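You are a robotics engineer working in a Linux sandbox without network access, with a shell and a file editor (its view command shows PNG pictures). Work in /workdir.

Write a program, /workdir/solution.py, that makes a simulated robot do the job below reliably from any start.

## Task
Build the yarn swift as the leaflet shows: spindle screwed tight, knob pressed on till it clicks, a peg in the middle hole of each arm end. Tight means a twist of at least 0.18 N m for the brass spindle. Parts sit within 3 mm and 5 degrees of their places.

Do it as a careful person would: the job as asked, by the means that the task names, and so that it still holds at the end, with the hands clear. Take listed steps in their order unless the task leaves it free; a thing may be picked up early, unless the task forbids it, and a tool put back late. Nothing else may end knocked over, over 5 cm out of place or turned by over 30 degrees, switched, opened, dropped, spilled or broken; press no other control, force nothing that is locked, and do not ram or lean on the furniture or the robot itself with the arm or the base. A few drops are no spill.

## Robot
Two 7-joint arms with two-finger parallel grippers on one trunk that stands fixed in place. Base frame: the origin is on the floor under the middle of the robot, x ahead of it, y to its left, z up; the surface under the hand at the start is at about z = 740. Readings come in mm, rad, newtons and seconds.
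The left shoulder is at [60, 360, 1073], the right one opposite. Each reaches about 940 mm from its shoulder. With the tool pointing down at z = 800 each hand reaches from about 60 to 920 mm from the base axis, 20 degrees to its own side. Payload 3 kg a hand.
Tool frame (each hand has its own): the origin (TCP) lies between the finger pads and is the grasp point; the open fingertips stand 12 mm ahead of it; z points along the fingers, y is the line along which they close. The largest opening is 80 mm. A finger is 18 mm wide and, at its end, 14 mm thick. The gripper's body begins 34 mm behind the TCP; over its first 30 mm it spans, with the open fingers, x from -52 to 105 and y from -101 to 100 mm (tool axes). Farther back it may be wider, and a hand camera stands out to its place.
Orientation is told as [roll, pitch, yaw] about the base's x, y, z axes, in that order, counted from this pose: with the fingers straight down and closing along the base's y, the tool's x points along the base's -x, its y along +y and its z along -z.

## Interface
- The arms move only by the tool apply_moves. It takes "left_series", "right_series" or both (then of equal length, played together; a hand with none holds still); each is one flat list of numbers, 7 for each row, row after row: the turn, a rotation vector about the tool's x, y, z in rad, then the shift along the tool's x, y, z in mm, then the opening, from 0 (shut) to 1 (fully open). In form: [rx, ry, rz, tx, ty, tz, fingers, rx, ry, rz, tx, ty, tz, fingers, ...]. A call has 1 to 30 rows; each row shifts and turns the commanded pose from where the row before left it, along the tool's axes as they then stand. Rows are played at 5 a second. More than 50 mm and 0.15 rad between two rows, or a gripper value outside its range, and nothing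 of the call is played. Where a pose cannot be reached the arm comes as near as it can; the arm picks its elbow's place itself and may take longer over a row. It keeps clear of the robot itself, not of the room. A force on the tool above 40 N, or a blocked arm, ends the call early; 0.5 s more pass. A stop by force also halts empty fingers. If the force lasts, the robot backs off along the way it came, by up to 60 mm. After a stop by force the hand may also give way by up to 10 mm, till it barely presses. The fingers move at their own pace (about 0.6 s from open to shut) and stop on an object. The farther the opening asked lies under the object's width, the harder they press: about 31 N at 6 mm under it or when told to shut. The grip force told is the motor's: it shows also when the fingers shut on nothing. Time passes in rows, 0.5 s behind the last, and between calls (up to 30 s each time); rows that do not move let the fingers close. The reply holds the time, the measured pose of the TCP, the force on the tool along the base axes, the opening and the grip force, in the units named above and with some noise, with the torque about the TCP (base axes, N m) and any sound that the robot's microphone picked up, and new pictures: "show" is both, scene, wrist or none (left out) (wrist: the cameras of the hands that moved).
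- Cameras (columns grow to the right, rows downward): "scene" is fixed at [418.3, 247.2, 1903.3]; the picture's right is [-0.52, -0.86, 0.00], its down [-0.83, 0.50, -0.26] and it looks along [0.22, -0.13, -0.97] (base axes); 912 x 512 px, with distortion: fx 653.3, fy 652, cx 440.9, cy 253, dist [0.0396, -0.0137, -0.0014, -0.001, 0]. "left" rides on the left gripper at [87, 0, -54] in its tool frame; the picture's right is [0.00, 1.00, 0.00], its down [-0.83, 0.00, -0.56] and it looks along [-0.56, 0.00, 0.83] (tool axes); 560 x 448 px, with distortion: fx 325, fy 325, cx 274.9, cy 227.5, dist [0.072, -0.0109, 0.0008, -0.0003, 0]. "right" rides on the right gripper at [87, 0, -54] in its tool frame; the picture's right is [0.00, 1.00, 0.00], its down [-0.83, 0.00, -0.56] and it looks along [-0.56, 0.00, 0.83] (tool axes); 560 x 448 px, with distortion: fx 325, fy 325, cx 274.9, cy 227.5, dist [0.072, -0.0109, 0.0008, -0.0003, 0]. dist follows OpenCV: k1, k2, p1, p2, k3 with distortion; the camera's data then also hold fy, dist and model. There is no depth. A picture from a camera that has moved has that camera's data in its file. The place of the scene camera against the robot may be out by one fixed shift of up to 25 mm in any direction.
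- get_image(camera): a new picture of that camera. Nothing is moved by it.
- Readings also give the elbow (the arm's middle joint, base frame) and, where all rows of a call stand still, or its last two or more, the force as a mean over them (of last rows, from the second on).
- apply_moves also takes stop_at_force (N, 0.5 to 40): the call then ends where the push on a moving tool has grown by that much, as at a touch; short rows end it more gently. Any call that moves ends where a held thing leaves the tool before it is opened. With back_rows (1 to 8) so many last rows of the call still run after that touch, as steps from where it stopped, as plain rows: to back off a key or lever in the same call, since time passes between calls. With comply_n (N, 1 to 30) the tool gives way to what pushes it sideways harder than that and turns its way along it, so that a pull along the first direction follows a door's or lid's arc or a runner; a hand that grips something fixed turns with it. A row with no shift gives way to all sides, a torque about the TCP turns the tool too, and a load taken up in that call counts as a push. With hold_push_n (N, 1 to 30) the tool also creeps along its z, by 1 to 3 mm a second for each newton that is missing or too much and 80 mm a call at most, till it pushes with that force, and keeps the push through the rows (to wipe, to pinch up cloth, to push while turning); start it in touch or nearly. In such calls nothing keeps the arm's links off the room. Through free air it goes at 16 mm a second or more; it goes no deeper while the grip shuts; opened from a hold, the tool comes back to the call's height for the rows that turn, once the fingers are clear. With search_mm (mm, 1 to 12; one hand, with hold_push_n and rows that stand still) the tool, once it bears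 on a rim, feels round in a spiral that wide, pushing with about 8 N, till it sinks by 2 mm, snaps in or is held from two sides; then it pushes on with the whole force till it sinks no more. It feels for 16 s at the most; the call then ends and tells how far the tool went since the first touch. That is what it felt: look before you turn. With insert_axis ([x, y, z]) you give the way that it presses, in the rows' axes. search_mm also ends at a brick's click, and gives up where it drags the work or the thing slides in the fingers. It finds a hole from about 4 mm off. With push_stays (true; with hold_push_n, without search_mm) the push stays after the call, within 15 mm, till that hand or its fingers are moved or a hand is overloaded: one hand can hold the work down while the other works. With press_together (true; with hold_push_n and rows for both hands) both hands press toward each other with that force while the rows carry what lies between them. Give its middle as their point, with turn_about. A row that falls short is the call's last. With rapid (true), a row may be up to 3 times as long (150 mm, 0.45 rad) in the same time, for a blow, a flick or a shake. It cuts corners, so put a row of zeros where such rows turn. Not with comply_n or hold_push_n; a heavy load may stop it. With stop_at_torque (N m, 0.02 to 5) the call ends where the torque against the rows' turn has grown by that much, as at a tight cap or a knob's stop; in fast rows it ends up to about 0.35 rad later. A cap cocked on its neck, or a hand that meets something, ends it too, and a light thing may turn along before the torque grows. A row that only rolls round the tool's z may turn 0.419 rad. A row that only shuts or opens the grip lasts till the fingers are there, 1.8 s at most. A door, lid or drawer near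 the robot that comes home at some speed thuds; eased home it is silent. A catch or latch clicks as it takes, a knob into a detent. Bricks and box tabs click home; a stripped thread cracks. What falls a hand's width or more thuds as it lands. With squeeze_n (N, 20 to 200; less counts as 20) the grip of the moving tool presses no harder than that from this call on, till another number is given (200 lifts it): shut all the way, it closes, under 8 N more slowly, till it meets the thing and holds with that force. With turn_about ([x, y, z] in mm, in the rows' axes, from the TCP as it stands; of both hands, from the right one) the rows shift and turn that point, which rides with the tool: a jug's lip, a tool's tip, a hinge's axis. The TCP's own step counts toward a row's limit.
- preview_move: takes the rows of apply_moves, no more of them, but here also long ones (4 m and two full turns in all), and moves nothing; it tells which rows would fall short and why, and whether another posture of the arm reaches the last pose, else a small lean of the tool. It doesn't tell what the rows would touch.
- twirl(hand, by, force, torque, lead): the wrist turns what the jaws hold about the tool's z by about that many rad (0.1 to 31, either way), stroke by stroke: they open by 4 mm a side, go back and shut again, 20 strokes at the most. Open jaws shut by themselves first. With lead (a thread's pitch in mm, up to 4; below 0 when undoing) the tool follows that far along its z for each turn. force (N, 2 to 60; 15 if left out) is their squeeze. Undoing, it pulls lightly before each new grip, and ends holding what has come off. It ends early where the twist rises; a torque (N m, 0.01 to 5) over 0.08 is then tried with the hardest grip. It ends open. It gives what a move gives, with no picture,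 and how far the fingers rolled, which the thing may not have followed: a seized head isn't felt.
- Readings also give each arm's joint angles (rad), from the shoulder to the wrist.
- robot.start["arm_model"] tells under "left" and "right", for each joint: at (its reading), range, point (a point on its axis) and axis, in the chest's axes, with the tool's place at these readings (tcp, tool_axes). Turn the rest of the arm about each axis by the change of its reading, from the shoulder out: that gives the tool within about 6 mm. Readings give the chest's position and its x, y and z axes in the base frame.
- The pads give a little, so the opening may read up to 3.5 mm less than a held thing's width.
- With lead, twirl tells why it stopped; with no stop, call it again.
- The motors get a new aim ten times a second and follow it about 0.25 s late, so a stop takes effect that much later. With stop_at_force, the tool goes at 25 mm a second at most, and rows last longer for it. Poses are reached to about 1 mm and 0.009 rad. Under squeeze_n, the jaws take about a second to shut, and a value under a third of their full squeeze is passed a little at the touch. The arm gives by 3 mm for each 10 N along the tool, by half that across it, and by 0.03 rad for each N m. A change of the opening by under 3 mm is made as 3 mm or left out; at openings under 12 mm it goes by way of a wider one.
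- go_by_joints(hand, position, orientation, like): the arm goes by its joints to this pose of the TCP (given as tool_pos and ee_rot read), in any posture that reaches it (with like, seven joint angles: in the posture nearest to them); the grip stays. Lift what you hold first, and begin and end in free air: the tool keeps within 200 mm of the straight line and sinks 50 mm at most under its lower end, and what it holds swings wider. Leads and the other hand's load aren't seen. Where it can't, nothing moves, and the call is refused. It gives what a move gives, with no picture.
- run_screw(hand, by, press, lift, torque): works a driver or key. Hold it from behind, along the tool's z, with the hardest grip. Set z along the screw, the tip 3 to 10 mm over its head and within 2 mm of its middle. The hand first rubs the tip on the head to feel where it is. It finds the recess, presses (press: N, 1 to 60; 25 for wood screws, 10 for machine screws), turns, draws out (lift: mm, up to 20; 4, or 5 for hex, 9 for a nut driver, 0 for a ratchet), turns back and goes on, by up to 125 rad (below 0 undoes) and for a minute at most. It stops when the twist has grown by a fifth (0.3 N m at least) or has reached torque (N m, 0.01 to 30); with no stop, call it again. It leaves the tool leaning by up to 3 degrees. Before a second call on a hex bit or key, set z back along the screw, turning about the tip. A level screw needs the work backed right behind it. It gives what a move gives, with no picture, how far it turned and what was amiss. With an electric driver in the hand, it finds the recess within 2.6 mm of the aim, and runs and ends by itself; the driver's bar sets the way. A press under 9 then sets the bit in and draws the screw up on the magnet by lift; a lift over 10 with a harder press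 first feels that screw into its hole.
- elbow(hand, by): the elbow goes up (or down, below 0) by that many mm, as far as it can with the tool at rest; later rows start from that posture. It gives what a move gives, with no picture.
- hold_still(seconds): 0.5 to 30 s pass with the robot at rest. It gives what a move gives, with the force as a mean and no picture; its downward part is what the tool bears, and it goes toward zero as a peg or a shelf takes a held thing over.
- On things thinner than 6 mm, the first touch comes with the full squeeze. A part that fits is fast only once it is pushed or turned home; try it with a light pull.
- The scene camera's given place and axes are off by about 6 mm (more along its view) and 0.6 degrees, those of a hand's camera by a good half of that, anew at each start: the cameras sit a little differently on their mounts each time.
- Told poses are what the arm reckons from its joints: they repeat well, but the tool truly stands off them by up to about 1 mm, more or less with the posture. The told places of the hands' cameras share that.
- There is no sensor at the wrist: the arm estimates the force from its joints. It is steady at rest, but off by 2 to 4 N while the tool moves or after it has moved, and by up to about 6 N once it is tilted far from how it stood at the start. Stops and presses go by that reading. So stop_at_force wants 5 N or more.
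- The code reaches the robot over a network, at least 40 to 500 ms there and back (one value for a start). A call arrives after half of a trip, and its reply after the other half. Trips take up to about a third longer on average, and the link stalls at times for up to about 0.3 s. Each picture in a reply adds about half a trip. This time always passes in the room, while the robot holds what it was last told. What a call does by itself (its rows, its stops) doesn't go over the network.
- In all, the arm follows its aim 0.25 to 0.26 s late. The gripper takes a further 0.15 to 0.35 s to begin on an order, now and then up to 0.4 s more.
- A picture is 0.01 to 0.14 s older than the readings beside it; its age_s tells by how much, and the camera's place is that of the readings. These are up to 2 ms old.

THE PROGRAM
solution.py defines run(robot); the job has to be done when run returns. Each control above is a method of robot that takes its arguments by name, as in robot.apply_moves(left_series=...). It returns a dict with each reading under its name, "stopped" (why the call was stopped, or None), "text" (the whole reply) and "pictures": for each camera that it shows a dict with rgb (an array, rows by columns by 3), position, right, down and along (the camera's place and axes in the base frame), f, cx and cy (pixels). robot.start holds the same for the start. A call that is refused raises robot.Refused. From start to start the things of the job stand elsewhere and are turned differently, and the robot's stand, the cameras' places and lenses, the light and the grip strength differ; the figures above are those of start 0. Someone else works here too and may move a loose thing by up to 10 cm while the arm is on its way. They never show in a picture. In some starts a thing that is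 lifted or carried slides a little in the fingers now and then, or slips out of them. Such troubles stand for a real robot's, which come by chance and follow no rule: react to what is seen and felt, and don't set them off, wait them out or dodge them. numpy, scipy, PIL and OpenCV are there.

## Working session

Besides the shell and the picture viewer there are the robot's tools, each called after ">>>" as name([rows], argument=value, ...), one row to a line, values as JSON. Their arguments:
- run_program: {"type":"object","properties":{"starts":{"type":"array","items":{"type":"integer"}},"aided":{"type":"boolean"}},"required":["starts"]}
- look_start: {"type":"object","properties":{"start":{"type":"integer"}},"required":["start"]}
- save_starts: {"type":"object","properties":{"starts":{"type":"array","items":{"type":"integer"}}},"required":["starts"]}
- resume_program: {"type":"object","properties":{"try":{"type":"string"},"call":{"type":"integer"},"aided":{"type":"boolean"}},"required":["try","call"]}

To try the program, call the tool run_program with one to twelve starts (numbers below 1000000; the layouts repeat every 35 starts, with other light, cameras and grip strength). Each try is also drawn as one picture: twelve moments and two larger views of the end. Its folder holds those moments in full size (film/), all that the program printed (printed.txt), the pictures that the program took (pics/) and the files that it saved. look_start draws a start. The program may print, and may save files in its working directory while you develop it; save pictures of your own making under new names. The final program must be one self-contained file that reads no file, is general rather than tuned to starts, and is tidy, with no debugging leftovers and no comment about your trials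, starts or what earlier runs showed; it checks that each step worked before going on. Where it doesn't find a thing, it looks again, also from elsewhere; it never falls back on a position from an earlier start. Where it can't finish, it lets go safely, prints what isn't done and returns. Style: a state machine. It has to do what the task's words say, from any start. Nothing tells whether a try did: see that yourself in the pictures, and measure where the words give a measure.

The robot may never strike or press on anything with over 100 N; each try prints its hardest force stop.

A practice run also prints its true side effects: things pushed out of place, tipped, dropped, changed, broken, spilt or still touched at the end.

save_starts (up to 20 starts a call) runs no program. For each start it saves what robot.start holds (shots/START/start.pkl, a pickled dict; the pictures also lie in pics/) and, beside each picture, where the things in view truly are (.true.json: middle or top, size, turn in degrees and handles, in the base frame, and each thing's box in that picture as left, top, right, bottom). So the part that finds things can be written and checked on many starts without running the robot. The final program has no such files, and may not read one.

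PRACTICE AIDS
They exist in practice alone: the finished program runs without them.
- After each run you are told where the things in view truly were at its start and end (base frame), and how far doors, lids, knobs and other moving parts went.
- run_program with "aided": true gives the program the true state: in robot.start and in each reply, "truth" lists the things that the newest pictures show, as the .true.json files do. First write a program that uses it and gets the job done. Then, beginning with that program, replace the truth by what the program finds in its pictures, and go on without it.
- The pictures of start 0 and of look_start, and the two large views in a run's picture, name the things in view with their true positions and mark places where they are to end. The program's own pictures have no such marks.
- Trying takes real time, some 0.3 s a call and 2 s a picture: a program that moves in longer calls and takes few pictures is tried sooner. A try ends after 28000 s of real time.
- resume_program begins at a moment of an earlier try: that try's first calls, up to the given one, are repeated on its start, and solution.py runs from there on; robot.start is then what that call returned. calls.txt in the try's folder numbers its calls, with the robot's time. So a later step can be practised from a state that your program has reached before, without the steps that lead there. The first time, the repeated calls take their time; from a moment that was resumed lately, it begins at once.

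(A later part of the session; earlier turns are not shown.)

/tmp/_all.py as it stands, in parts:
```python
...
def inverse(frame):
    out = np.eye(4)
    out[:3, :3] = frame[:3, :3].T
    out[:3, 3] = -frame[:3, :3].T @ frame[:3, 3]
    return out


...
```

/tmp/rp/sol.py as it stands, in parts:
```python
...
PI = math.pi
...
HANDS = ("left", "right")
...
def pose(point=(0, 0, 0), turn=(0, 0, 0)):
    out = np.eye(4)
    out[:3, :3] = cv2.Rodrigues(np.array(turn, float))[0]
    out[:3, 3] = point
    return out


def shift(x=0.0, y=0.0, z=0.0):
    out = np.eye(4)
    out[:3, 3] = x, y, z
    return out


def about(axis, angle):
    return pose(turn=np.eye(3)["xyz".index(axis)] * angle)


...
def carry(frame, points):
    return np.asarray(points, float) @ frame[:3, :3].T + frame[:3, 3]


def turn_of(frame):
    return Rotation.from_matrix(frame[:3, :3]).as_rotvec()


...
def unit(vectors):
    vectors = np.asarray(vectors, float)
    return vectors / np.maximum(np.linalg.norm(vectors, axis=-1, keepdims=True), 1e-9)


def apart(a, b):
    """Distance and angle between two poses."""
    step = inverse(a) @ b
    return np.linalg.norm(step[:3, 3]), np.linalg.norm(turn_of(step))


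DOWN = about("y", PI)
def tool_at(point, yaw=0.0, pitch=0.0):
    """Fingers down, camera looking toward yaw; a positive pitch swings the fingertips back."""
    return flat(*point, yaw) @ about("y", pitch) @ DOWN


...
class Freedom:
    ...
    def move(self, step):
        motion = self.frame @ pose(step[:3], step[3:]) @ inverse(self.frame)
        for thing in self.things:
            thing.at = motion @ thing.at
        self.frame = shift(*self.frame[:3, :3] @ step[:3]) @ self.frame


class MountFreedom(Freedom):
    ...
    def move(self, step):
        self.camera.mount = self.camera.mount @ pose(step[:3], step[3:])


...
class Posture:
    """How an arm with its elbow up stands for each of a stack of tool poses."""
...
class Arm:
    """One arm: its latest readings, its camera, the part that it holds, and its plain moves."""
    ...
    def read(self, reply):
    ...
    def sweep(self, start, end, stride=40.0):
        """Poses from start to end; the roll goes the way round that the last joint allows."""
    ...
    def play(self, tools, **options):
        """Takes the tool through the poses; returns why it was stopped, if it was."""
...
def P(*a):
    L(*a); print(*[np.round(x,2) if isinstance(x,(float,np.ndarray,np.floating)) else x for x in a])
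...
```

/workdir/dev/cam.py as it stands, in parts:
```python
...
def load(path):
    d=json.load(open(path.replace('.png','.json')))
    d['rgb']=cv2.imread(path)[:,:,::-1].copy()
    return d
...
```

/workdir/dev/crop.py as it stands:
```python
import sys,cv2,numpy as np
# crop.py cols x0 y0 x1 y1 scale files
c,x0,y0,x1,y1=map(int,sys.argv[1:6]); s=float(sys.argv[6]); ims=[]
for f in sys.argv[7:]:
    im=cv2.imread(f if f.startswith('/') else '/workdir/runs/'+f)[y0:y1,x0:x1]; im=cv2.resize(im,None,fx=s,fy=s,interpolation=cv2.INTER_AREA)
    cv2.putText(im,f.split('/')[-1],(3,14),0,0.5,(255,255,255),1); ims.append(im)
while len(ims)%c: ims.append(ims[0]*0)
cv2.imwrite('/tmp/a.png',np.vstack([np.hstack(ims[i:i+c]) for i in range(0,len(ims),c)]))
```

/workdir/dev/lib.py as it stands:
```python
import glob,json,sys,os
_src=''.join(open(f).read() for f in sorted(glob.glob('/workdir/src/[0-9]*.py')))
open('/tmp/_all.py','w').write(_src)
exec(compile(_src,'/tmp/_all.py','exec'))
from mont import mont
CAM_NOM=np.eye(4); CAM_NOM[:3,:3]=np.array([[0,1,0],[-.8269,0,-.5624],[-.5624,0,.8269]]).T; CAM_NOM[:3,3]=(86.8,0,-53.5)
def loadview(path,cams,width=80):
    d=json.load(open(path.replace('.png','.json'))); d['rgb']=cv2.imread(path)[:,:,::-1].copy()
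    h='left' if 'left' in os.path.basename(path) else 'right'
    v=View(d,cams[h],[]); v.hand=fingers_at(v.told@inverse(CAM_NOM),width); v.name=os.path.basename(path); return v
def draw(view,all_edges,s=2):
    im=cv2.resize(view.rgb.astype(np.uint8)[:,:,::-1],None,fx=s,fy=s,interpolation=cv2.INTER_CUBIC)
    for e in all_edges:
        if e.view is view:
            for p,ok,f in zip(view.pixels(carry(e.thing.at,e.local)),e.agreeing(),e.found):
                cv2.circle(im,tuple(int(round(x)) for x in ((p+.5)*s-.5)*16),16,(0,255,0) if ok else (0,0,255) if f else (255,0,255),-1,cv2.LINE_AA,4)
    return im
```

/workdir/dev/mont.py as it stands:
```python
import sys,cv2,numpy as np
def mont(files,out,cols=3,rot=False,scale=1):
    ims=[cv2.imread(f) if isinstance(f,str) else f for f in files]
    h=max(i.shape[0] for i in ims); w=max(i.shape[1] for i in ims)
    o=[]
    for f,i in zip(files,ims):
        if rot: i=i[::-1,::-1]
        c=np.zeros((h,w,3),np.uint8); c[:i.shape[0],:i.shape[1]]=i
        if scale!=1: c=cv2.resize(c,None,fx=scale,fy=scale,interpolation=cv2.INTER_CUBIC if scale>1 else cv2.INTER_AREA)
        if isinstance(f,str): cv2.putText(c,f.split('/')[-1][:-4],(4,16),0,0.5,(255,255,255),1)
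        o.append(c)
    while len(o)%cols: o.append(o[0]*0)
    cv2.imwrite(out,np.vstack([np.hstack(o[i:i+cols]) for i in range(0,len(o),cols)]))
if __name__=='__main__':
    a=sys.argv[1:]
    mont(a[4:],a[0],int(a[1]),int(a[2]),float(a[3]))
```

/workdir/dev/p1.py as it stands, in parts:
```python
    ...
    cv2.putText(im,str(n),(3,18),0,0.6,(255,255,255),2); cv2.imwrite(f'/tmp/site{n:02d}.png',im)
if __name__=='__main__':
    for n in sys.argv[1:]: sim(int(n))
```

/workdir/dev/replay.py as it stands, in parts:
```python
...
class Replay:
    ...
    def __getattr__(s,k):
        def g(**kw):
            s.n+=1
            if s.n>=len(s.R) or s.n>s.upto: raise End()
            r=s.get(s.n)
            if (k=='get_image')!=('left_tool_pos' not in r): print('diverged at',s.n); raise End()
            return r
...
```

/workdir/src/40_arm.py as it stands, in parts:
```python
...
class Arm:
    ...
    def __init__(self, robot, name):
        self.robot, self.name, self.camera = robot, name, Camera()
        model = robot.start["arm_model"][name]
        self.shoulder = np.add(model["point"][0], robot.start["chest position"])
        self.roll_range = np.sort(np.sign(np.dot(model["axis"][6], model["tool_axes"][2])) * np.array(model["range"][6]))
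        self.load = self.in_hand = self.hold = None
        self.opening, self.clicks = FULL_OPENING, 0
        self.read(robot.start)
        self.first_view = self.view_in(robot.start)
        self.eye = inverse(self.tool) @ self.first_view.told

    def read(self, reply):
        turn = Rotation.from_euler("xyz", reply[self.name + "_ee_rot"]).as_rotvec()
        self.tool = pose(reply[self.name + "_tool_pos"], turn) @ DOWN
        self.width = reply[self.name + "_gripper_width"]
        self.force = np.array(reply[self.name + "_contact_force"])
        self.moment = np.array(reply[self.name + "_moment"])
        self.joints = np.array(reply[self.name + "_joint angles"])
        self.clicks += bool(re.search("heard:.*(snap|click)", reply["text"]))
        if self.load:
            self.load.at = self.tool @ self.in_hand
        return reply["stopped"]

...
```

View /tmp/a.png

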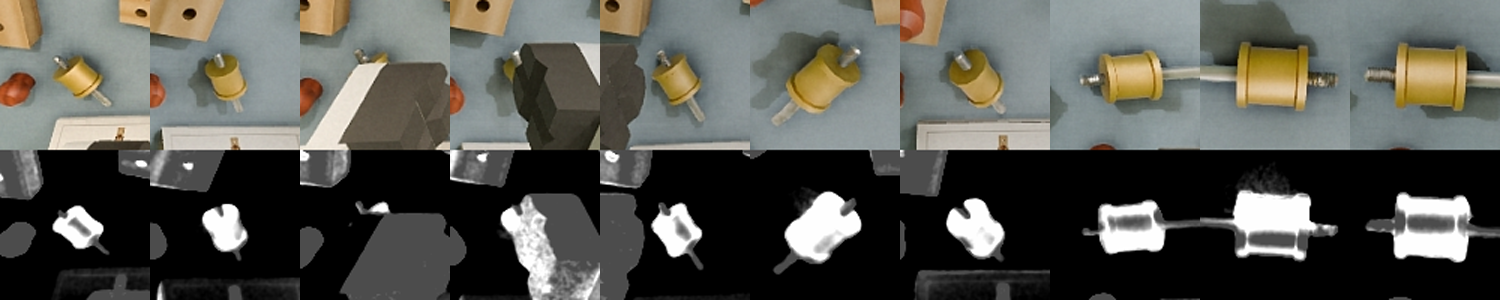

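```bash
cd /workdir/runs && for r in 02[2-6]*; do echo "$r: $(grep -c '' $r/log.txt) $(grep '!!' $r/log.txt | sed 's/!! the //' | sort | uniq -c | tr -s ' ' | tr '\n' ';' | cut -c1-330)"; done; cd ..; dev/ctx 026_start1 slipped 1 14 2 170
```

```text
022_start1: 76  10 right hand has no clear way;
022_start3: 653  1 feet have moved; 1 upper foot slipped out of the fingers;
022_start4: 654  1 feet have moved; 1 upper foot is not where it was; 2 upper foot slipped out of the fingers;
022_start5: 368  10 spindle is not where it was;
023_start4:  
024_start4:  
025_start1: 76  10 right hand has no clear way;
025_start5: 607  1 fingers missed the knob;
025_start7: 571 
025_start8: 408  10 fingers missed the spindle;
026_start1: 2499  9 lower arm is not to be seen; 1 lower arm slipped out of the fingers; 1 lower foot slipped out of the fingers;
026_start10: 575 
026_start12: 229  10 right hand did not get through: out of reach;
026_start13: 715  1 lower arm slipped out of the fingers; 1 lower foot slipped out of the fingers; 4 upper foot is not where it was;
026_start14: 2551  3 spindle did not go in; 1 spindle is not seen where it was put; 6 spindle is not to be seen; 6 spindle is not where it was;
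026_start15: 2276  1 !! no hand can bring the peg to its place; 1 peg is not seen where it was put; 8 peg is not to be seen; 2 right hand did not get through: out of reach;
026_start8: 623  1 lower arm is not where it was;
026_start9: 548 
== on_choose
== on_pick lower foot
 plan lower foot l(-34,14|w40 l0 g10 c1) ~ l(-34,14|w40 l0 g10 c1)
#32 mv10 r t87 [ 449.7 -433. 954.1] F [-2. 1.2 1.9] w 80.1 q [-0.57 -0.29 0.41]
#33 mv16 l t91 [761.3 56.3 825.5] F [0.1 0.4 0.2] w 80.1 q [0.41 1. 0. ]
 track lower foot True 0.86/202 sup 0.66 vague 0.08 d [0.29 0.2 0. ] [0. 0. 0.]
#35 mv4 l t93 [762.9 57. 825. ] F [ 0.1 -0.6 -0.1] w 60.0 q [0.41 1. 0. ]
#36 mv14 l {sf10} t96 [762.1 56.8 754.6] F [ 0.1 -0.1 0.2] w 60.0 q [0.4 1.14 0. ]
#37 mv1 l t97 [762.1 56.8 754.6] F [ 1. 0.4 -0.6] w 39.8 q [0.4 1.14 0. ]
#38 mv6 l {sf25} t99 [761.8 57. 779.3] F [ 0.9 0.1 -2.3] w 39.8 q [0.4 1.08 0.01]
#39 mv3 l t100 [762.2 57. 825.8] F [ 0.6 0.4 -1.7] w 39.8 q [0.4 1. 0.01]
 load lower foot 0.89 d(tool) [-0.1 -0.59 -0.08] [-0. 0.05 -0.1 ]
== on_place lower foot
#41 mv8 l t103 [673.8 17.5 784.8] F [-0.8 0. -1.2] w 0.0 q [0.41 0.86 0.12] stopped in row 8: the held thing left the tool
!! the lower foot slipped out of the fingers
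== on_recover lower foot
#42 mv1 l t104 [673.8 17.5 784.9] F [-0.5 0.1 -1.1] w 10.0 q [0.41 0.86 0.12]grep: 023_start4/log.txt: No such file or directory
grep: 023_start4/log.txt: No such file or directory
grep: 024_start4/log.txt: No such file or directory
grep: 024_start4/log.txt: No such file or directory
```

```bash
cd /workdir/runs && grep -B1 '!!.*slipped' 02[2-6]*/log.txt | grep '#' | sed -E 's/ F \[.*w / w /; s/\/log.txt//' | cut -c1-150; ls 026_start1 026_start1/film
```

```text
022_start3-#56 mv7 l  t128 [635.9 119.4 811.8] w the measured one 
022_start4-#60 mv3 l  t141 [712.3 230.  823.7] w the measured one 
022_start4-#73 mv6 l {'stop_at_force': 25} t172 [715.  240.3 779.4] w the measured one 
026_start1-#41 mv8 l  t103 [673.8  17.5 784.8] w the measured one 
026_start1-#168 mv22 l  t343 [775.5 252.7 865.4] w the measured one 
026_start13-#44 mv7 l  t117 [614.6 127.  786.4] w the measured one 
026_start13-#205 mv3 l  t459 [702.6 447.8 823.4] w the measured one 
026_start1:
calls.txt
film
film.png
l040.jpg
l056.jpg
l058.jpg
l061.jpg
l078.jpg
l080.jpg
l093.jpg
l097.jpg
l100.jpg
l167.jpg
log.txt
o034.jpg
o048.jpg
o050.jpg
o058.jpg
o069.jpg
o072.jpg
o085.jpg
o087.jpg
o097.jpg
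o105.jpg
o107.jpg
o158.jpg
o161.jpg
o175.jpg
o179.jpg
o183.jpg
o187.jpg
o191.jpg
o195.jpg
o200.jpg
o204.jpg
o210.jpg
o215.jpg
o219.jpg
o223.jpg
o227.jpg
o231.jpg
o235.jpg
o239.jpg
o243.jpg
o248.jpg
o252.jpg
o256.jpg
o260.jpg
o264.jpg
o268.jpg
o273.jpg
o277.jpg
o283.jpg
o288.jpg
o292.jpg
o296.jpg
o300.jpg
o304.jpg
o308.jpg
o312.jpg
o316.jpg
o321.jpg
o325.jpg
o329.jpg
o333.jpg
o337.jpg
o341.jpg
o346.jpg
o350.jpg
o356.jpg
o361.jpg
o365.jpg
o369.jpg
o373.jpg
o377.jpg
o381.jpg
o385.jpg
o389.jpg
o396.jpg
o400.jpg
o404.jpg
o408.jpg
o412.jpg
o416.jpg
o421.jpg
o425.jpg
o431.jpg
o436.jpg
o440.jpg
o444.jpg
o448.jpg
o452.jpg
o456.jpg
o460.jpg
o464.jpg
o471.jpg
o475.jpg
o479.jpg
o483.jpg
o487.jpg
o491.jpg
o496.jpg
o500.jpg
o506.jpg
o511.jpg
o515.jpg
o519.jpg
o523.jpg
o527.jpg
o531.jpg
o535.jpg
o539.jpg
o544.jpg
o548.jpg
o552.jpg
o556.jpg
o560.jpg
o564.jpg
o569.jpg
o573.jpg
o579.jpg
o584.jpg
o588.jpg
o592.jpg
o596.jpg
o600.jpg
o604.jpg
o608.jpg
o612.jpg
o619.jpg
o623.jpg
o627.jpg
o631.jpg
o635.jpg
o639.jpg
o644.jpg
o648.jpg
o654.jpg
o659.jpg
o663.jpg
o667.jpg
o671.jpg
o675.jpg
o679.jpg
o683.jpg
o687.jpg
o692.jpg
o696.jpg
o700.jpg
o704.jpg
o708.jpg
o712.jpg
o717.jpg
o721.jpg
o727.jpg
o732.jpg
o736.jpg
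o740.jpg
o744.jpg
o748.jpg
o752.jpg
o756.jpg
o760.jpg
o767.jpg
o771.jpg
o775.jpg
o779.jpg
o783.jpg
o787.jpg
o792.jpg
o796.jpg
o802.jpg
o807.jpg
o811.jpg
o815.jpg
o819.jpg
o823.jpg
o827.jpg
o831.jpg
o835.jpg
pics
printed.txt
replies.pkl
scene.pkl
solution.py

026_start1/film:
00_0s.png
01_82s.png
02_129s.png
03_209s.png
04_331s.png
05_545s.png
06_772s.png
07_1085s.png
08_1351s.png
09_1672s.png
10_1959s.png
11_2384s.png
```

```bash
cd /workdir && dev/ctx 026_start1 slipped 2 12 8 150; python dev/crop.py 2 0 0 1120 896 0.5 026_start1/o175.jpg 026_start1/o179.jpg
```

```text
 plan lower arm l(30,14|w32 l0 g10 c0) > l(30,14|w32 l0 g10 c0)
#159 mv25 r t328 [ 450.1 -432.2 958.1] F [ 0.1 1.2 -0.3] w 79.6 q [-0.35 -0.28 0.18]
#160 mv13 l t331 [777. 261.3 824.6] F [ 0.7 0.5 -0.7] w 79.7 q [ 0.25 0.85 -0.15]
 track lower arm True 0.97/204 sup 0.97 vague 0.1 d [ 0.54 -1.14 0. ] [ 0. 0. -0.04]
#162 mv4 l t333 [778.5 260.4 825.4] F [-1.1 0.5 -1.7] w 51.9 q [ 0.26 0.86 -0.16]
#163 mv15 l {sf10} t337 [776.3 260.7 754.8] F [ 1.5 0.2 -0.5] w 51.9 q [ 0.24 0.99 -0.13]
#164 mv1 l t338 [776.4 260.6 754.9] F [ 0.1 -0.1 -0.8] w 31.8 q [ 0.24 0.99 -0.13]
#165 mv6 l {sf25} t340 [776.7 260.4 779.9] F [-0.8 -0.9 -0.8] w 31.8 q [ 0.24 0.94 -0.14]
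#166 mv3 l t342 [777.4 259.9 825.1] F [ 2.3 0.7 -1.1] w 31.8 q [ 0.25 0.86 -0.14]
 load lower arm 0.76 d(tool) [0.14 0.53 0.15] [-0.01 0. -0. ]
== on_place lower arm
#168 mv22 l t343 [775.5 252.7 865.4] F [ 0.3 -0.7 -0.9] w 0.0 q [ 0.26 0.78 -0.14] stopped in row 3: the held thing left the tool
!! the lower arm slipped out of the fingers
== on_recover lower arm
#169 mv1 l t345 [775.5 252.8 865.2] F [ 0.3 -0.8 -1.2] w 10.0 q [ 0.26 0.78 -0.14]
#170 mv7 l {sf15} t347 [775.1 252.9 895.6] F [ 0.4 -0.3 0.4] w 10.0 q [ 0.26 0.74 -0.14]
#171 mv2 l t348 [775.4 252.2 935.3] F [ 1.4 1. -2.1] w 80.1 q [ 0.26 0.69 -0.15]
== on_search lower arm
#172 mv11 l t351 [758.4 271.8 958.5] F [-0.5 0.6 -1.8] w 80.1 q [ 0.1 0.78 -0.14]
#174 mv12 l t355 [672.3 251.1 944.6] F [ 1.4 0. -0.2] w 80.1 q [ 0.29 0.36 -0.12]
 track upper arm True 0.98/598 sup 0.97 vague 0.07 d [-0.04 0.08 0. ] [ 0. 0. -0.05]
```

View /tmp/a.png

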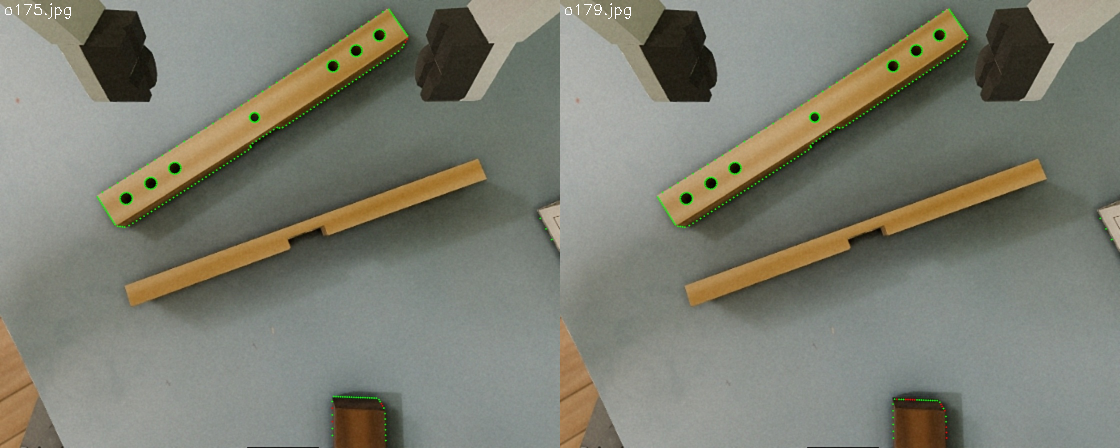

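```bash
cd /workdir && dev/ctx 026_start12 'did not get' 1 5 12 260; echo; dev/ctx 026_start13 'not where' 1 7 12 150; grep -c go_by_joints runs/026*/log.txt
```

```text
#92 mv3 r t188 [ 708.5 -324. 830.1] F [-0.9 -1. -1.4] w 7.5 q [ 0.8 0.78 -0.73]
 load spindle 0.43 d(tool) [-0.02 1.09 -0.08] [-0.01 0.02 -0.01]
== on_place spindle
#94 mv30 r t195 [605.7 27. 909.9] F [-2.8 0.1 -0.2] w 7.5 q [ 1.5 0.85 -0.82]
#95 mv13 r t198 [570.3 143.8 910.4] F [-3.8 -1.9 0.6] w 7.5 q [ 1.5 1.12 -0.72] right : row 10 (row 10: the arm would meet the other arm; short by 14.0 mm and 0.052 rad)
!! the right hand did not get through: out of reach
== on_recover spindle
#96 mv7 r {sf20} t199 [570.3 143.8 910.4] F [-3.9 -2. 0.5] w 7.5 q [ 1.5 1.12 -0.72] right : row 1 (row 1: the arm would meet the other arm; short by 4.0 mm and 0.0 rad)
== on_search spindle
#97 mv23 r t200 [570.3 143.8 910.3] F [-3.8 -2. 0.5] w 7.5 q [ 1.5 1.12 -0.72] right : row 1 (row 1: the arm would meet the other arm; short by 7.0 mm and 0.105 rad)
!! the right hand did not get through: out of reach
== on_recover spindle
#98 mv7 r {sf20} t201 [570.3 143.8 910.3] F [-3.7 -2. 0.6] w 7.5 q [ 1.5 1.12 -0.72] right : row 1 (row 1: the arm would meet the other arm; short by 4.0 mm and 0.0 rad)
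== on_search spindle
#99 mv23 r t202 [570.3 143.8 910.3] F [-3.8 -1.9 0.5] w 7.5 q [ 1.5 1.12 -0.72] right : row 1 (row 1: the arm would meet the other arm; short by 7.0 mm and 0.105 rad)
!! the right hand did not get through: out of reach
== on_recover spindle
#100 mv7 r {sf20} t203 [570.3 143.8 910.3] F [-3.7 -2. 0.6] w 7.5 q [ 1.5 1.12 -0.72] right : row 1 (row 1: the arm would meet the other arm; short by 4.0 mm and 0.0 rad)

#92 mv6 r {sf25} t206 [ 731.4 -289.6 782. ] F [-0.2 -1.9 -3.2] w 7.7 q [ 0.51 0.97 -0.31] the right forearm leant on something, up to 12 N
#93 mv3 r t207 [ 731.6 -290.3 826.2] F [ 0. -1.3 -2.8] w 7.7 q [ 0.52 0.89 -0.31]
 load spindle 0.96 d(tool) [ 0.05 -1.11 -0.03] [ 0.14 0.05 -0.14]
== on_place spindle
#95 mv20 r t213 [619.2 148.9 838. ] F [ 1.5 0.4 -1.3] w 7.7 q [0.28 0.94 0.47]
 load spindle 0.88 d(tool) [0.39 0.02 0.41] [ 0.01 -0.01 -0.01]
 track upper foot False 0.41/77 sup 0.26 vague 0.1 d [0. 0. 0.] [0. 0. 0.]
!! the upper foot is not where it was
== on_recover spindle
#97 mv7 r {sf20} t215 [619.5 148.3 867.7] F [ 0.7 1.2 -4. ] w 7.7 q [0.27 0.88 0.47]
== on_search spindle
#98 mv26 r t222 [554.8 199. 956.4] F [ 2.3 1.3 -0.1] w 7.7 q [0.82 0.55 0.02]
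 load spindle 0.73 d(tool) [-1.26 -0.29 -0.26] [ 0.15 -1.15 -0.13]
#100 mv30 r t229 [583.3 79. 956.7] F [ 0.6 -0.1 -1.9] w 7.7 q [ 0.81 0.53 -0.21]
#101 mv14 r t233 [595.9 26.9 955.7] F [-0.3 0.3 -2.1] w 7.7 q [ 0.78 0.65 -0.36]
 load spindle 0.71 d(tool) [ 1.22 -0.77 0.16] [0.06 1.27 0.05]
 track block True 0.95/125 sup 0.94 vague 0.46 d [-1.11 -0.33 0. ] [ 0. 0. -0.13]
 track peg True 0.76/140 sup 0.74 vague 0.19 d [ 0.02 -0.05 -0. ] [-0.02 -0.02 -0.03]
 track peg True 0.91/118 sup 0.88 vague 0.24 d [-0.03 -0. -0.03] [0. 0.03 0.02]
 track upper foot True 0.88/232 sup 0.86 vague 0.1 d [-0.95 -1.25 0. ] [ 0. 0. -0.03]
runs/026_start1/log.txt:4
runs/026_start10/log.txt:1
runs/026_start12/log.txt:0
runs/026_start13/log.txt:0
runs/026_start14/log.txt:11
runs/026_start15/log.txt:3
runs/026_start8/log.txt:1
runs/026_start9/log.txt:0
```

```bash
cd /workdir && dev/ctx 026_start13 'leant' 1 9 1 230; grep -h -o '[a-z ]*\(leant\|touch\|bump\|struck\)[^|]*' runs/02[2-6]*/log.txt | sort | uniq -c | cut -c1-160; ls runs/026_start12/film runs/026_start13/film | tr '\n' ' '; python - <<'EOF'
import cv2,glob,numpy as np
a=cv2.imread(sorted(glob.glob('/workdir/runs/026_start12/film/*'))[-1]); b=cv2.imread('/workdir/runs/026_start13/o096.jpg')
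print(a.shape)
a=cv2.resize(a,None,fx=448/a.shape[0],fy=448/a.shape[0],interpolation=cv2.INTER_AREA); b=cv2.resize(b,None,fx=.5,fy=.5,interpolation=cv2.INTER_AREA)
cv2.imwrite('/tmp/a.png',np.hstack([a,b]))
EOF
```

```text
#84 mv7 r {sf15} t191 [ 732.4 -287.7 790.9] F [ 0.6 0. -0.5] w 27.5 q [ 0.12 0.78 -0.01]
#85 mv3 r t192 [ 732.9 -287.9 830.7] F [0.5 0.9 0. ] w 80.0 q [ 0.11 0.7 -0.01]
 track spindle True 0.75/126 sup 0.75 vague 0.07 d [0.16 0.57 0. ] [ 0.1 0. -0. ]
== on_choose spindle
== on_pick spindle
 plan spindle r(-2,50|w8 l45 g10 c3) > r(-2,50|w8 l45 g10 c2)
#87 mv12 r t196 [ 732.4 -289.3 826.8] F [-0.1 -2.2 0.4] w 80.0 q [ 0.52 0.89 -0.32]
 track spindle True 0.71/130 sup 0.67 vague 0.08 d [-0.18 -0.54 0. ] [-0.26 0. 0. ]
#89 mv4 r t198 [ 732.2 -290. 826.9] F [-0.4 -1.2 -0.4] w 28.2 q [ 0.52 0.89 -0.32]
#90 mv15 r {sf10} t202 [ 733.3 -288.8 760. ] F [-0.1 -1.7 0. ] w 28.2 q [ 0.51 1.03 -0.31] the right forearm leant on something, up to 14 N
#91 mv1 r t204 [ 732.8 -289.7 759.5] F [-0.8 -1.4 0.9] w 7.7 q [ 0.5 1.03 -0.3 ] the right forearm leant on something, up to 14 N
      1   the left tool went since the first touch: [-0.8, 1.1, -2.0]
      1   the left tool went since the first touch: [-1.7, 0.1, -3.1]
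      1   the left tool went since the first touch: [-1.8, -2.8, -1.1]
      1   the right forearm leant on something, up to 12 N
      2   the right forearm leant on something, up to 14 N
      1   the right tool went since the first touch: [0.0, -2.1, -0.1]
      1  the commanded pose is now the measured one the left tool went since the first touch: [-1.2, -3.1, -21.3]
      1  the commanded pose is now the measured one the right tool went since the first touch: [-0.4, 1.2, -8.0]
      1  the commanded pose is now the measured one the right tool went since the first touch: [-2.5, -2.3, -8.2]
      1  the commanded pose is now the measured one the right tool went since the first touch: [1.2, -1.6, -8.1]
runs/026_start12/film: 00_0s.png 01_14s.png 02_34s.png 03_69s.png 04_87s.png 05_98s.png 06_117s.png 07_132s.png 08_156s.png 09_175s.png 10_206s.png 11_226s.png  runs/026_start13/film: 00_0s.png 01_27s.png 02_81s.png 03_111s.png 04_140s.png 05_178s.png 06_243s.png 07_311s.png 08_384s.png 09_479s.png 10_626s.png 11_748s.png (400, 640, 3)
```

View /tmp/a.png

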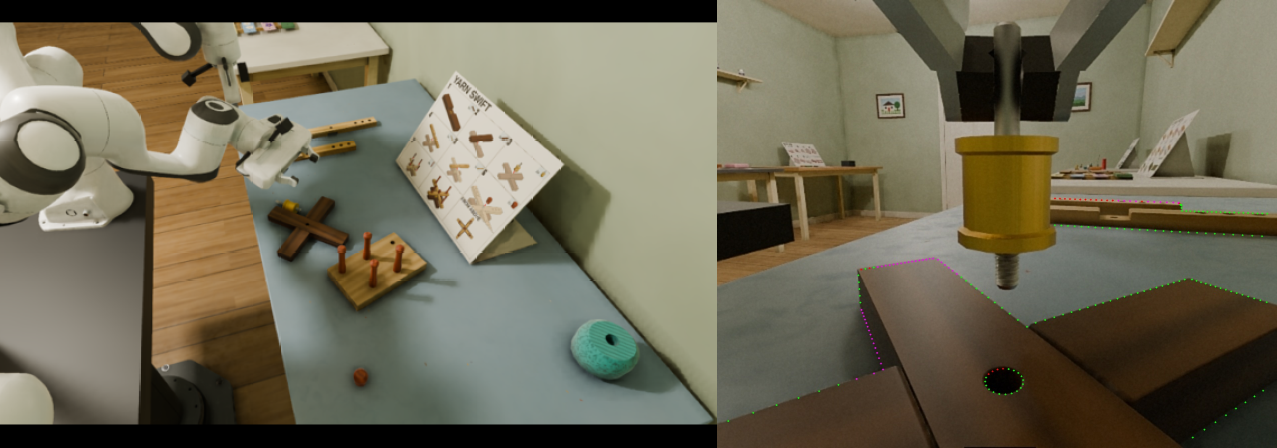

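```bash
cd /workdir/dev && cat > k1.py <<'EOF'
from lib import *
import pickle
def replies(run):
    R=[]
    with open(f'/workdir/runs/{run}/replies.pkl','rb') as f:
        try:
            while True: R.append(pickle.load(f))
        except EOFError: pass
    return R
def fk(st,h,q):
    m=st['arm_model'][h]; T=shift(*st['chest position']); pts=[]; ax=[]
    for i in range(7):
        p,a=np.array(m['point'][i]),np.array(m['axis'][i])
        pts.append(carry(T,p)); ax.append(T[:3,:3]@a)
        T=T@shift(*p)@pose(turn=a*(q[i]-m['at'][i]))@shift(*-p)
    return np.array(pts),np.array(ax)
class A:
    def __init__(s,st,h):
        m=st['arm_model'][h]; s.name=h; s.shoulder=np.add(m['point'][0],st['chest position'])
        s.roll_range=np.sort(np.sign(np.dot(m['axis'][6],m['tool_axes'][2]))*np.array(m['range'][6]))
def tool_of(r,h): return pose(r[h+'_tool_pos'],Rotation.from_euler('xyz',r[h+'_ee_rot']).as_rotvec())@DOWN
if __name__=='__main__':
    np.set_printoptions(suppress=True,linewidth=200,precision=2)
    R=replies('026_start13'); st=R[0]
    for h in HANDS: print(h,np.array(st['arm_model'][h]['range']).ravel())
    r=R[90]; p,a=fk(st,'right',r['right_joint angles']); T=tool_of(r,'right'); P=Posture(A(st,'right'),T)
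    print(r['right_joint angles']); print(p[3:].round(),a[4:].round(2),P.wrist,P.forearm,T[:3,2], unit(np.cross(P.forearm,T[:3,2])))
    d=pickle.load(open('/workdir/runs/026_start13/scene.pkl','rb'))
    for n,at in d['things']: print(n,at[:3,3].round(),end='; ')
    print()
    for run in sorted(glob.glob('/workdir/runs/026*')):
        R=replies(os.path.basename(run)); st=R[0]; E=[]
        for r in R[1:450]:
            if 'left_tool_pos' not in r: continue
            for h in HANDS:
                T=tool_of(r,h)
                if T[2,3]<900:
                    p,a=fk(st,h,r[h+'_joint angles']); P=Posture(A(st,h),T)
                    E.append((np.linalg.norm(p[5]-P.wrist[0]),np.degrees(math.acos(abs(a[4]@P.forearm[0]))),abs(r[h+'_joint angles'][2])))
        print(os.path.basename(run),np.percentile(E,(50,90,100),axis=0).T.ravel())
EOF
python k1.py
```

```text
left [-2.86  2.86 -1.73  1.73 -2.86  2.86  0.1   3.04 -2.86  2.86 -0.58  3.12 -3.65  2.08]
right [-2.86  2.86 -1.73  1.73 -2.86  2.86  0.1   3.04 -2.86  2.86 -0.58  3.12 -3.65  2.08]
[0.506, 1.03, -0.307, 1.408, -0.562, 1.065, -0.906]
[[ 344. -231. 1168.]
 [ 663. -181.  944.]
 [ 663. -181.  944.]
 [ 732. -218.  830.]] [[ 0.69  0.04 -0.72]
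 [-0.62  0.55 -0.56]
 [ 0.01 -0.71 -0.7 ]] [[ 668.56 -185.63  949.1 ]] [[ 0.66  0.19 -0.72]] [ 0.01 -0.71 -0.7 ] [[-0.7   0.5  -0.51]]
leaflet [939. 152. 739.]; yarn [1011. -348.  739.]; block [ 656. -107.  739.]; lower foot [738. 163. 739.]; upper foot [690. 356. 739.]; spindle [ 756. -179.  754.]; lower arm [672. 449. 739.]; upper arm [603. 544. 739.]; knob [ 577. -308.  739.]; peg [591. -56. 763.]; peg [ 609. -132.  763.]; peg [659. -72. 763.]; peg [ 677. -149.  763.]; Traceback (most recent call last):
  File "/workdir/dev/k1.py", line 39, in <module>
    E.append((np.linalg.norm(p[5]-P.wrist[0]),np.degrees(math.acos(abs(a[4]@P.forearm[0]))),abs(r[h+'_joint angles'][2])))
                                                         ~~~~~~~~~^^^^^^^^^^^^^^^^^^^^^^^^
ValueError: math domain error
```

```bash
cd /workdir/dev && sed -i 's/math.acos(abs(a\[4\]@P.forearm\[0\]))/math.acos(min(1,abs(a[4]@P.forearm[0])))/' k1.py && python k1.py | tail -8; grep -h -A1 -B2 elbow ../runs/026_start10/log.txt ../runs/026_start8/log.txt | grep -v '^   ' | sed -E 's/F \[.* w / /' | cut -c1-220
```

```text
026_start1 [12.76 33.27 34.08  5.85 17.36 17.58  0.25  0.65  0.7 ]
026_start10 [13.5  29.25 56.1   6.09 13.11 29.23  0.28  0.62  0.96]
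026_start12 [16.19 55.24 66.76  8.08 17.4  17.6   0.31  0.67  0.73]
026_start13 [ 9.82 19.82 50.41  4.43  9.34 24.55  0.23  0.43  0.85]
026_start14 [ 2.71 12.43 15.52  1.69  4.24  5.65  0.06  0.2   0.29]
026_start15 [ 5.77 21.35 43.83  2.59  8.55 23.79  0.13  0.38  0.82]
026_start8 [ 6.4  17.28 53.5   2.69 10.08 25.47  0.12  0.44  0.88]
026_start9 [ 9.01 20.59 52.36  3.96  9.29 25.7   0.23  0.42  0.88]
#93 mv10 r  t188 [ 449.7 -432.1  954.2]  80.1 q [ 0.68 -0.42 -0.91]  
#94 elbow r {'by': 200} t189 [ 450.3 -432.2  954.7]  80.1 q [ 0.25 -0.3  -0.46]  right hand out of reach, approached as far as the arm can: row 1
#95 go_by_joints r {'position': [450.3, -432.2, 954.7], 'orientation': [0.0, -0.0030000000000001137, 0.005000000000000001], 'like': [-0.20400000000000001, -0.0, -0.0, 2.698, -0.197, 0.716, -0.044]} t190 [ 450.7 -432.   9
--
#109 mv10 r  t262 [ 450.  -431.9  955.9]  79.9 q [ 0.82 -0.5  -1.05]  
#110 elbow r {'by': 200} t264 [ 449.7 -431.5  956.1]  79.9 q [ 0.34 -0.31 -0.55]  right hand out of reach, approached as far as the arm can: row 1
#111 go_by_joints r {'position': [449.7, -431.5, 956.1], 'orientation': [0.004, 0.0050000000000001155, 0.001999999999999999], 'like': [-0.20800000000000002, -0.0, -0.0, 2.691, -0.236, 0.737, -0.009]} t266 [ 449.9 -431.9 
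```

```bash
cd /workdir && cat > dev/h1.py <<'EOF'

def run(robot):
    L_,R_=[Arm(robot,h) for h in HANDS]
    def tool(x,roll,yaw,pitch=0): return shift(x,0,960)@about('x',roll)@tool_at((0,0,0),yaw,pitch)
    def prev(arm,goal):
        tools=arm.sweep(arm.tool,goal); steps=[inverse(a)@b for a,b in zip([arm.tool,*tools],tools)]
        rows=[[*turn_of(s),*s[:3,3],0.6] for s in steps][:30]
        t=robot.preview_move(**{arm.name+'_series':np.ravel(rows).tolist()})['text']
        return len(rows),t[:170]
    for name,gl,sign,yr in (('cams apart',tool(560,-PI/4,0),1,PI),('cams same way',tool(560,-PI/4,0),1,0)):
        P=Posture(L_,gl); print(name,P.stretch,P.bend,P.roll)
        L_.opening=R_.opening=50
        L_.move(gl)
        R_.move(tool(700,PI/4,yr)@shift(z=-120)); P=Posture(R_,R_.tool); print(P.stretch,P.bend,P.roll,R_.joints)
        for d in (160,130,110,90,70):
            try:
                R_.move(tool(560+d,PI/4,yr)@shift(z=-100)); print(d,prev(R_,tool(560+d,PI/4,yr)))
            except Trouble as e: print(d,e)
        R_.move(tool(700,PI/4,yr)@shift(z=-120))
EOF
./mk h1
```

```text
(no output)
```

>>> run_program(starts=[1])

```text
start 1: the program ran to its end; ended at 30 s after 26 calls; force stops 0; side effects: none; picture: runs/027_start1/film.png
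truly, at the start (base frame, mm): 
truly, at the end (base frame, mm): 
cams apart [487.44422367] [0.22630545] [0.4379029]
[587.92065605] [0.51787516] [-3.38569613] [-0.065  0.424  0.377  1.719  0.766  0.944 -3.318]
160 (3, 'every row is in reach')
130 (3, 'every row is in reach')
110 (3, 'every row is in reach')
90 (3, 'every row is in reach')
70 (3, 'every row is in reach')
cams same way [487.44422367] [0.22630545] [0.4379029]
[589.24887579] [0.51900825] [-0.23739937] [ 0.159  0.408  0.11   1.703  0.88   1.009 -0.222]
160 (3, 'every row is in reach')
130 (3, 'every row is in reach')
110 (3, 'every row is in reach')
90 (3, 'every row is in reach')
70 (3, 'every row is in reach')
```

```bash
cd /workdir && python - <<'EOF'
s=open('dev/h1.py').read()
s=s.replace("print(d,prev(R_,tool(560+d,PI/4,yr)))","print(d,R_.play(R_.sweep(R_.tool,tool(560+d,PI/4,yr),5),stop_at_force=10),apart(R_.tool,tool(560+d,PI/4,yr))); R_.move(tool(560+d,PI/4,yr)@shift(z=-100))").replace("(160,130,110,90,70)","(130,100,70)")
open('dev/h1.py','w').write(s)
EOF
./mk h1
```

```text
(no output)
```

>>> run_program(starts=[1])

```text
start 1: the program ran to its end; ended at 61 s after 24 calls; force stops 0; side effects: none; picture: runs/028_start1/film.png
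truly, at the start (base frame, mm): 
truly, at the end (base frame, mm): 
cams apart [487.44422367] [0.22630545] [0.4379029]
[589.18721065] [0.52198223] [-3.38220125] [-0.073  0.428  0.387  1.716  0.759  0.948 -3.313]
130 None (np.float64(0.8062257748299276), np.float64(0.007292640898857519))
100 None (np.float64(0.6999999999999957), np.float64(0.006170317563333919))
70 None (np.float64(1.2124355652983019), np.float64(0.005606809061603738))
cams same way [487.44422367] [0.22630545] [0.4379029]
[589.32547014] [0.51805641] [-0.2451527] [ 0.148  0.408  0.126  1.703  0.874  1.004 -0.227]
130 None (np.float64(0.82462112512353), np.float64(0.009013342585923807))
100 None (np.float64(1.435270009440762), np.float64(0.0028565933042059787))
70 None (np.float64(0.8366600265340566), np.float64(0.004578079246029159))
```

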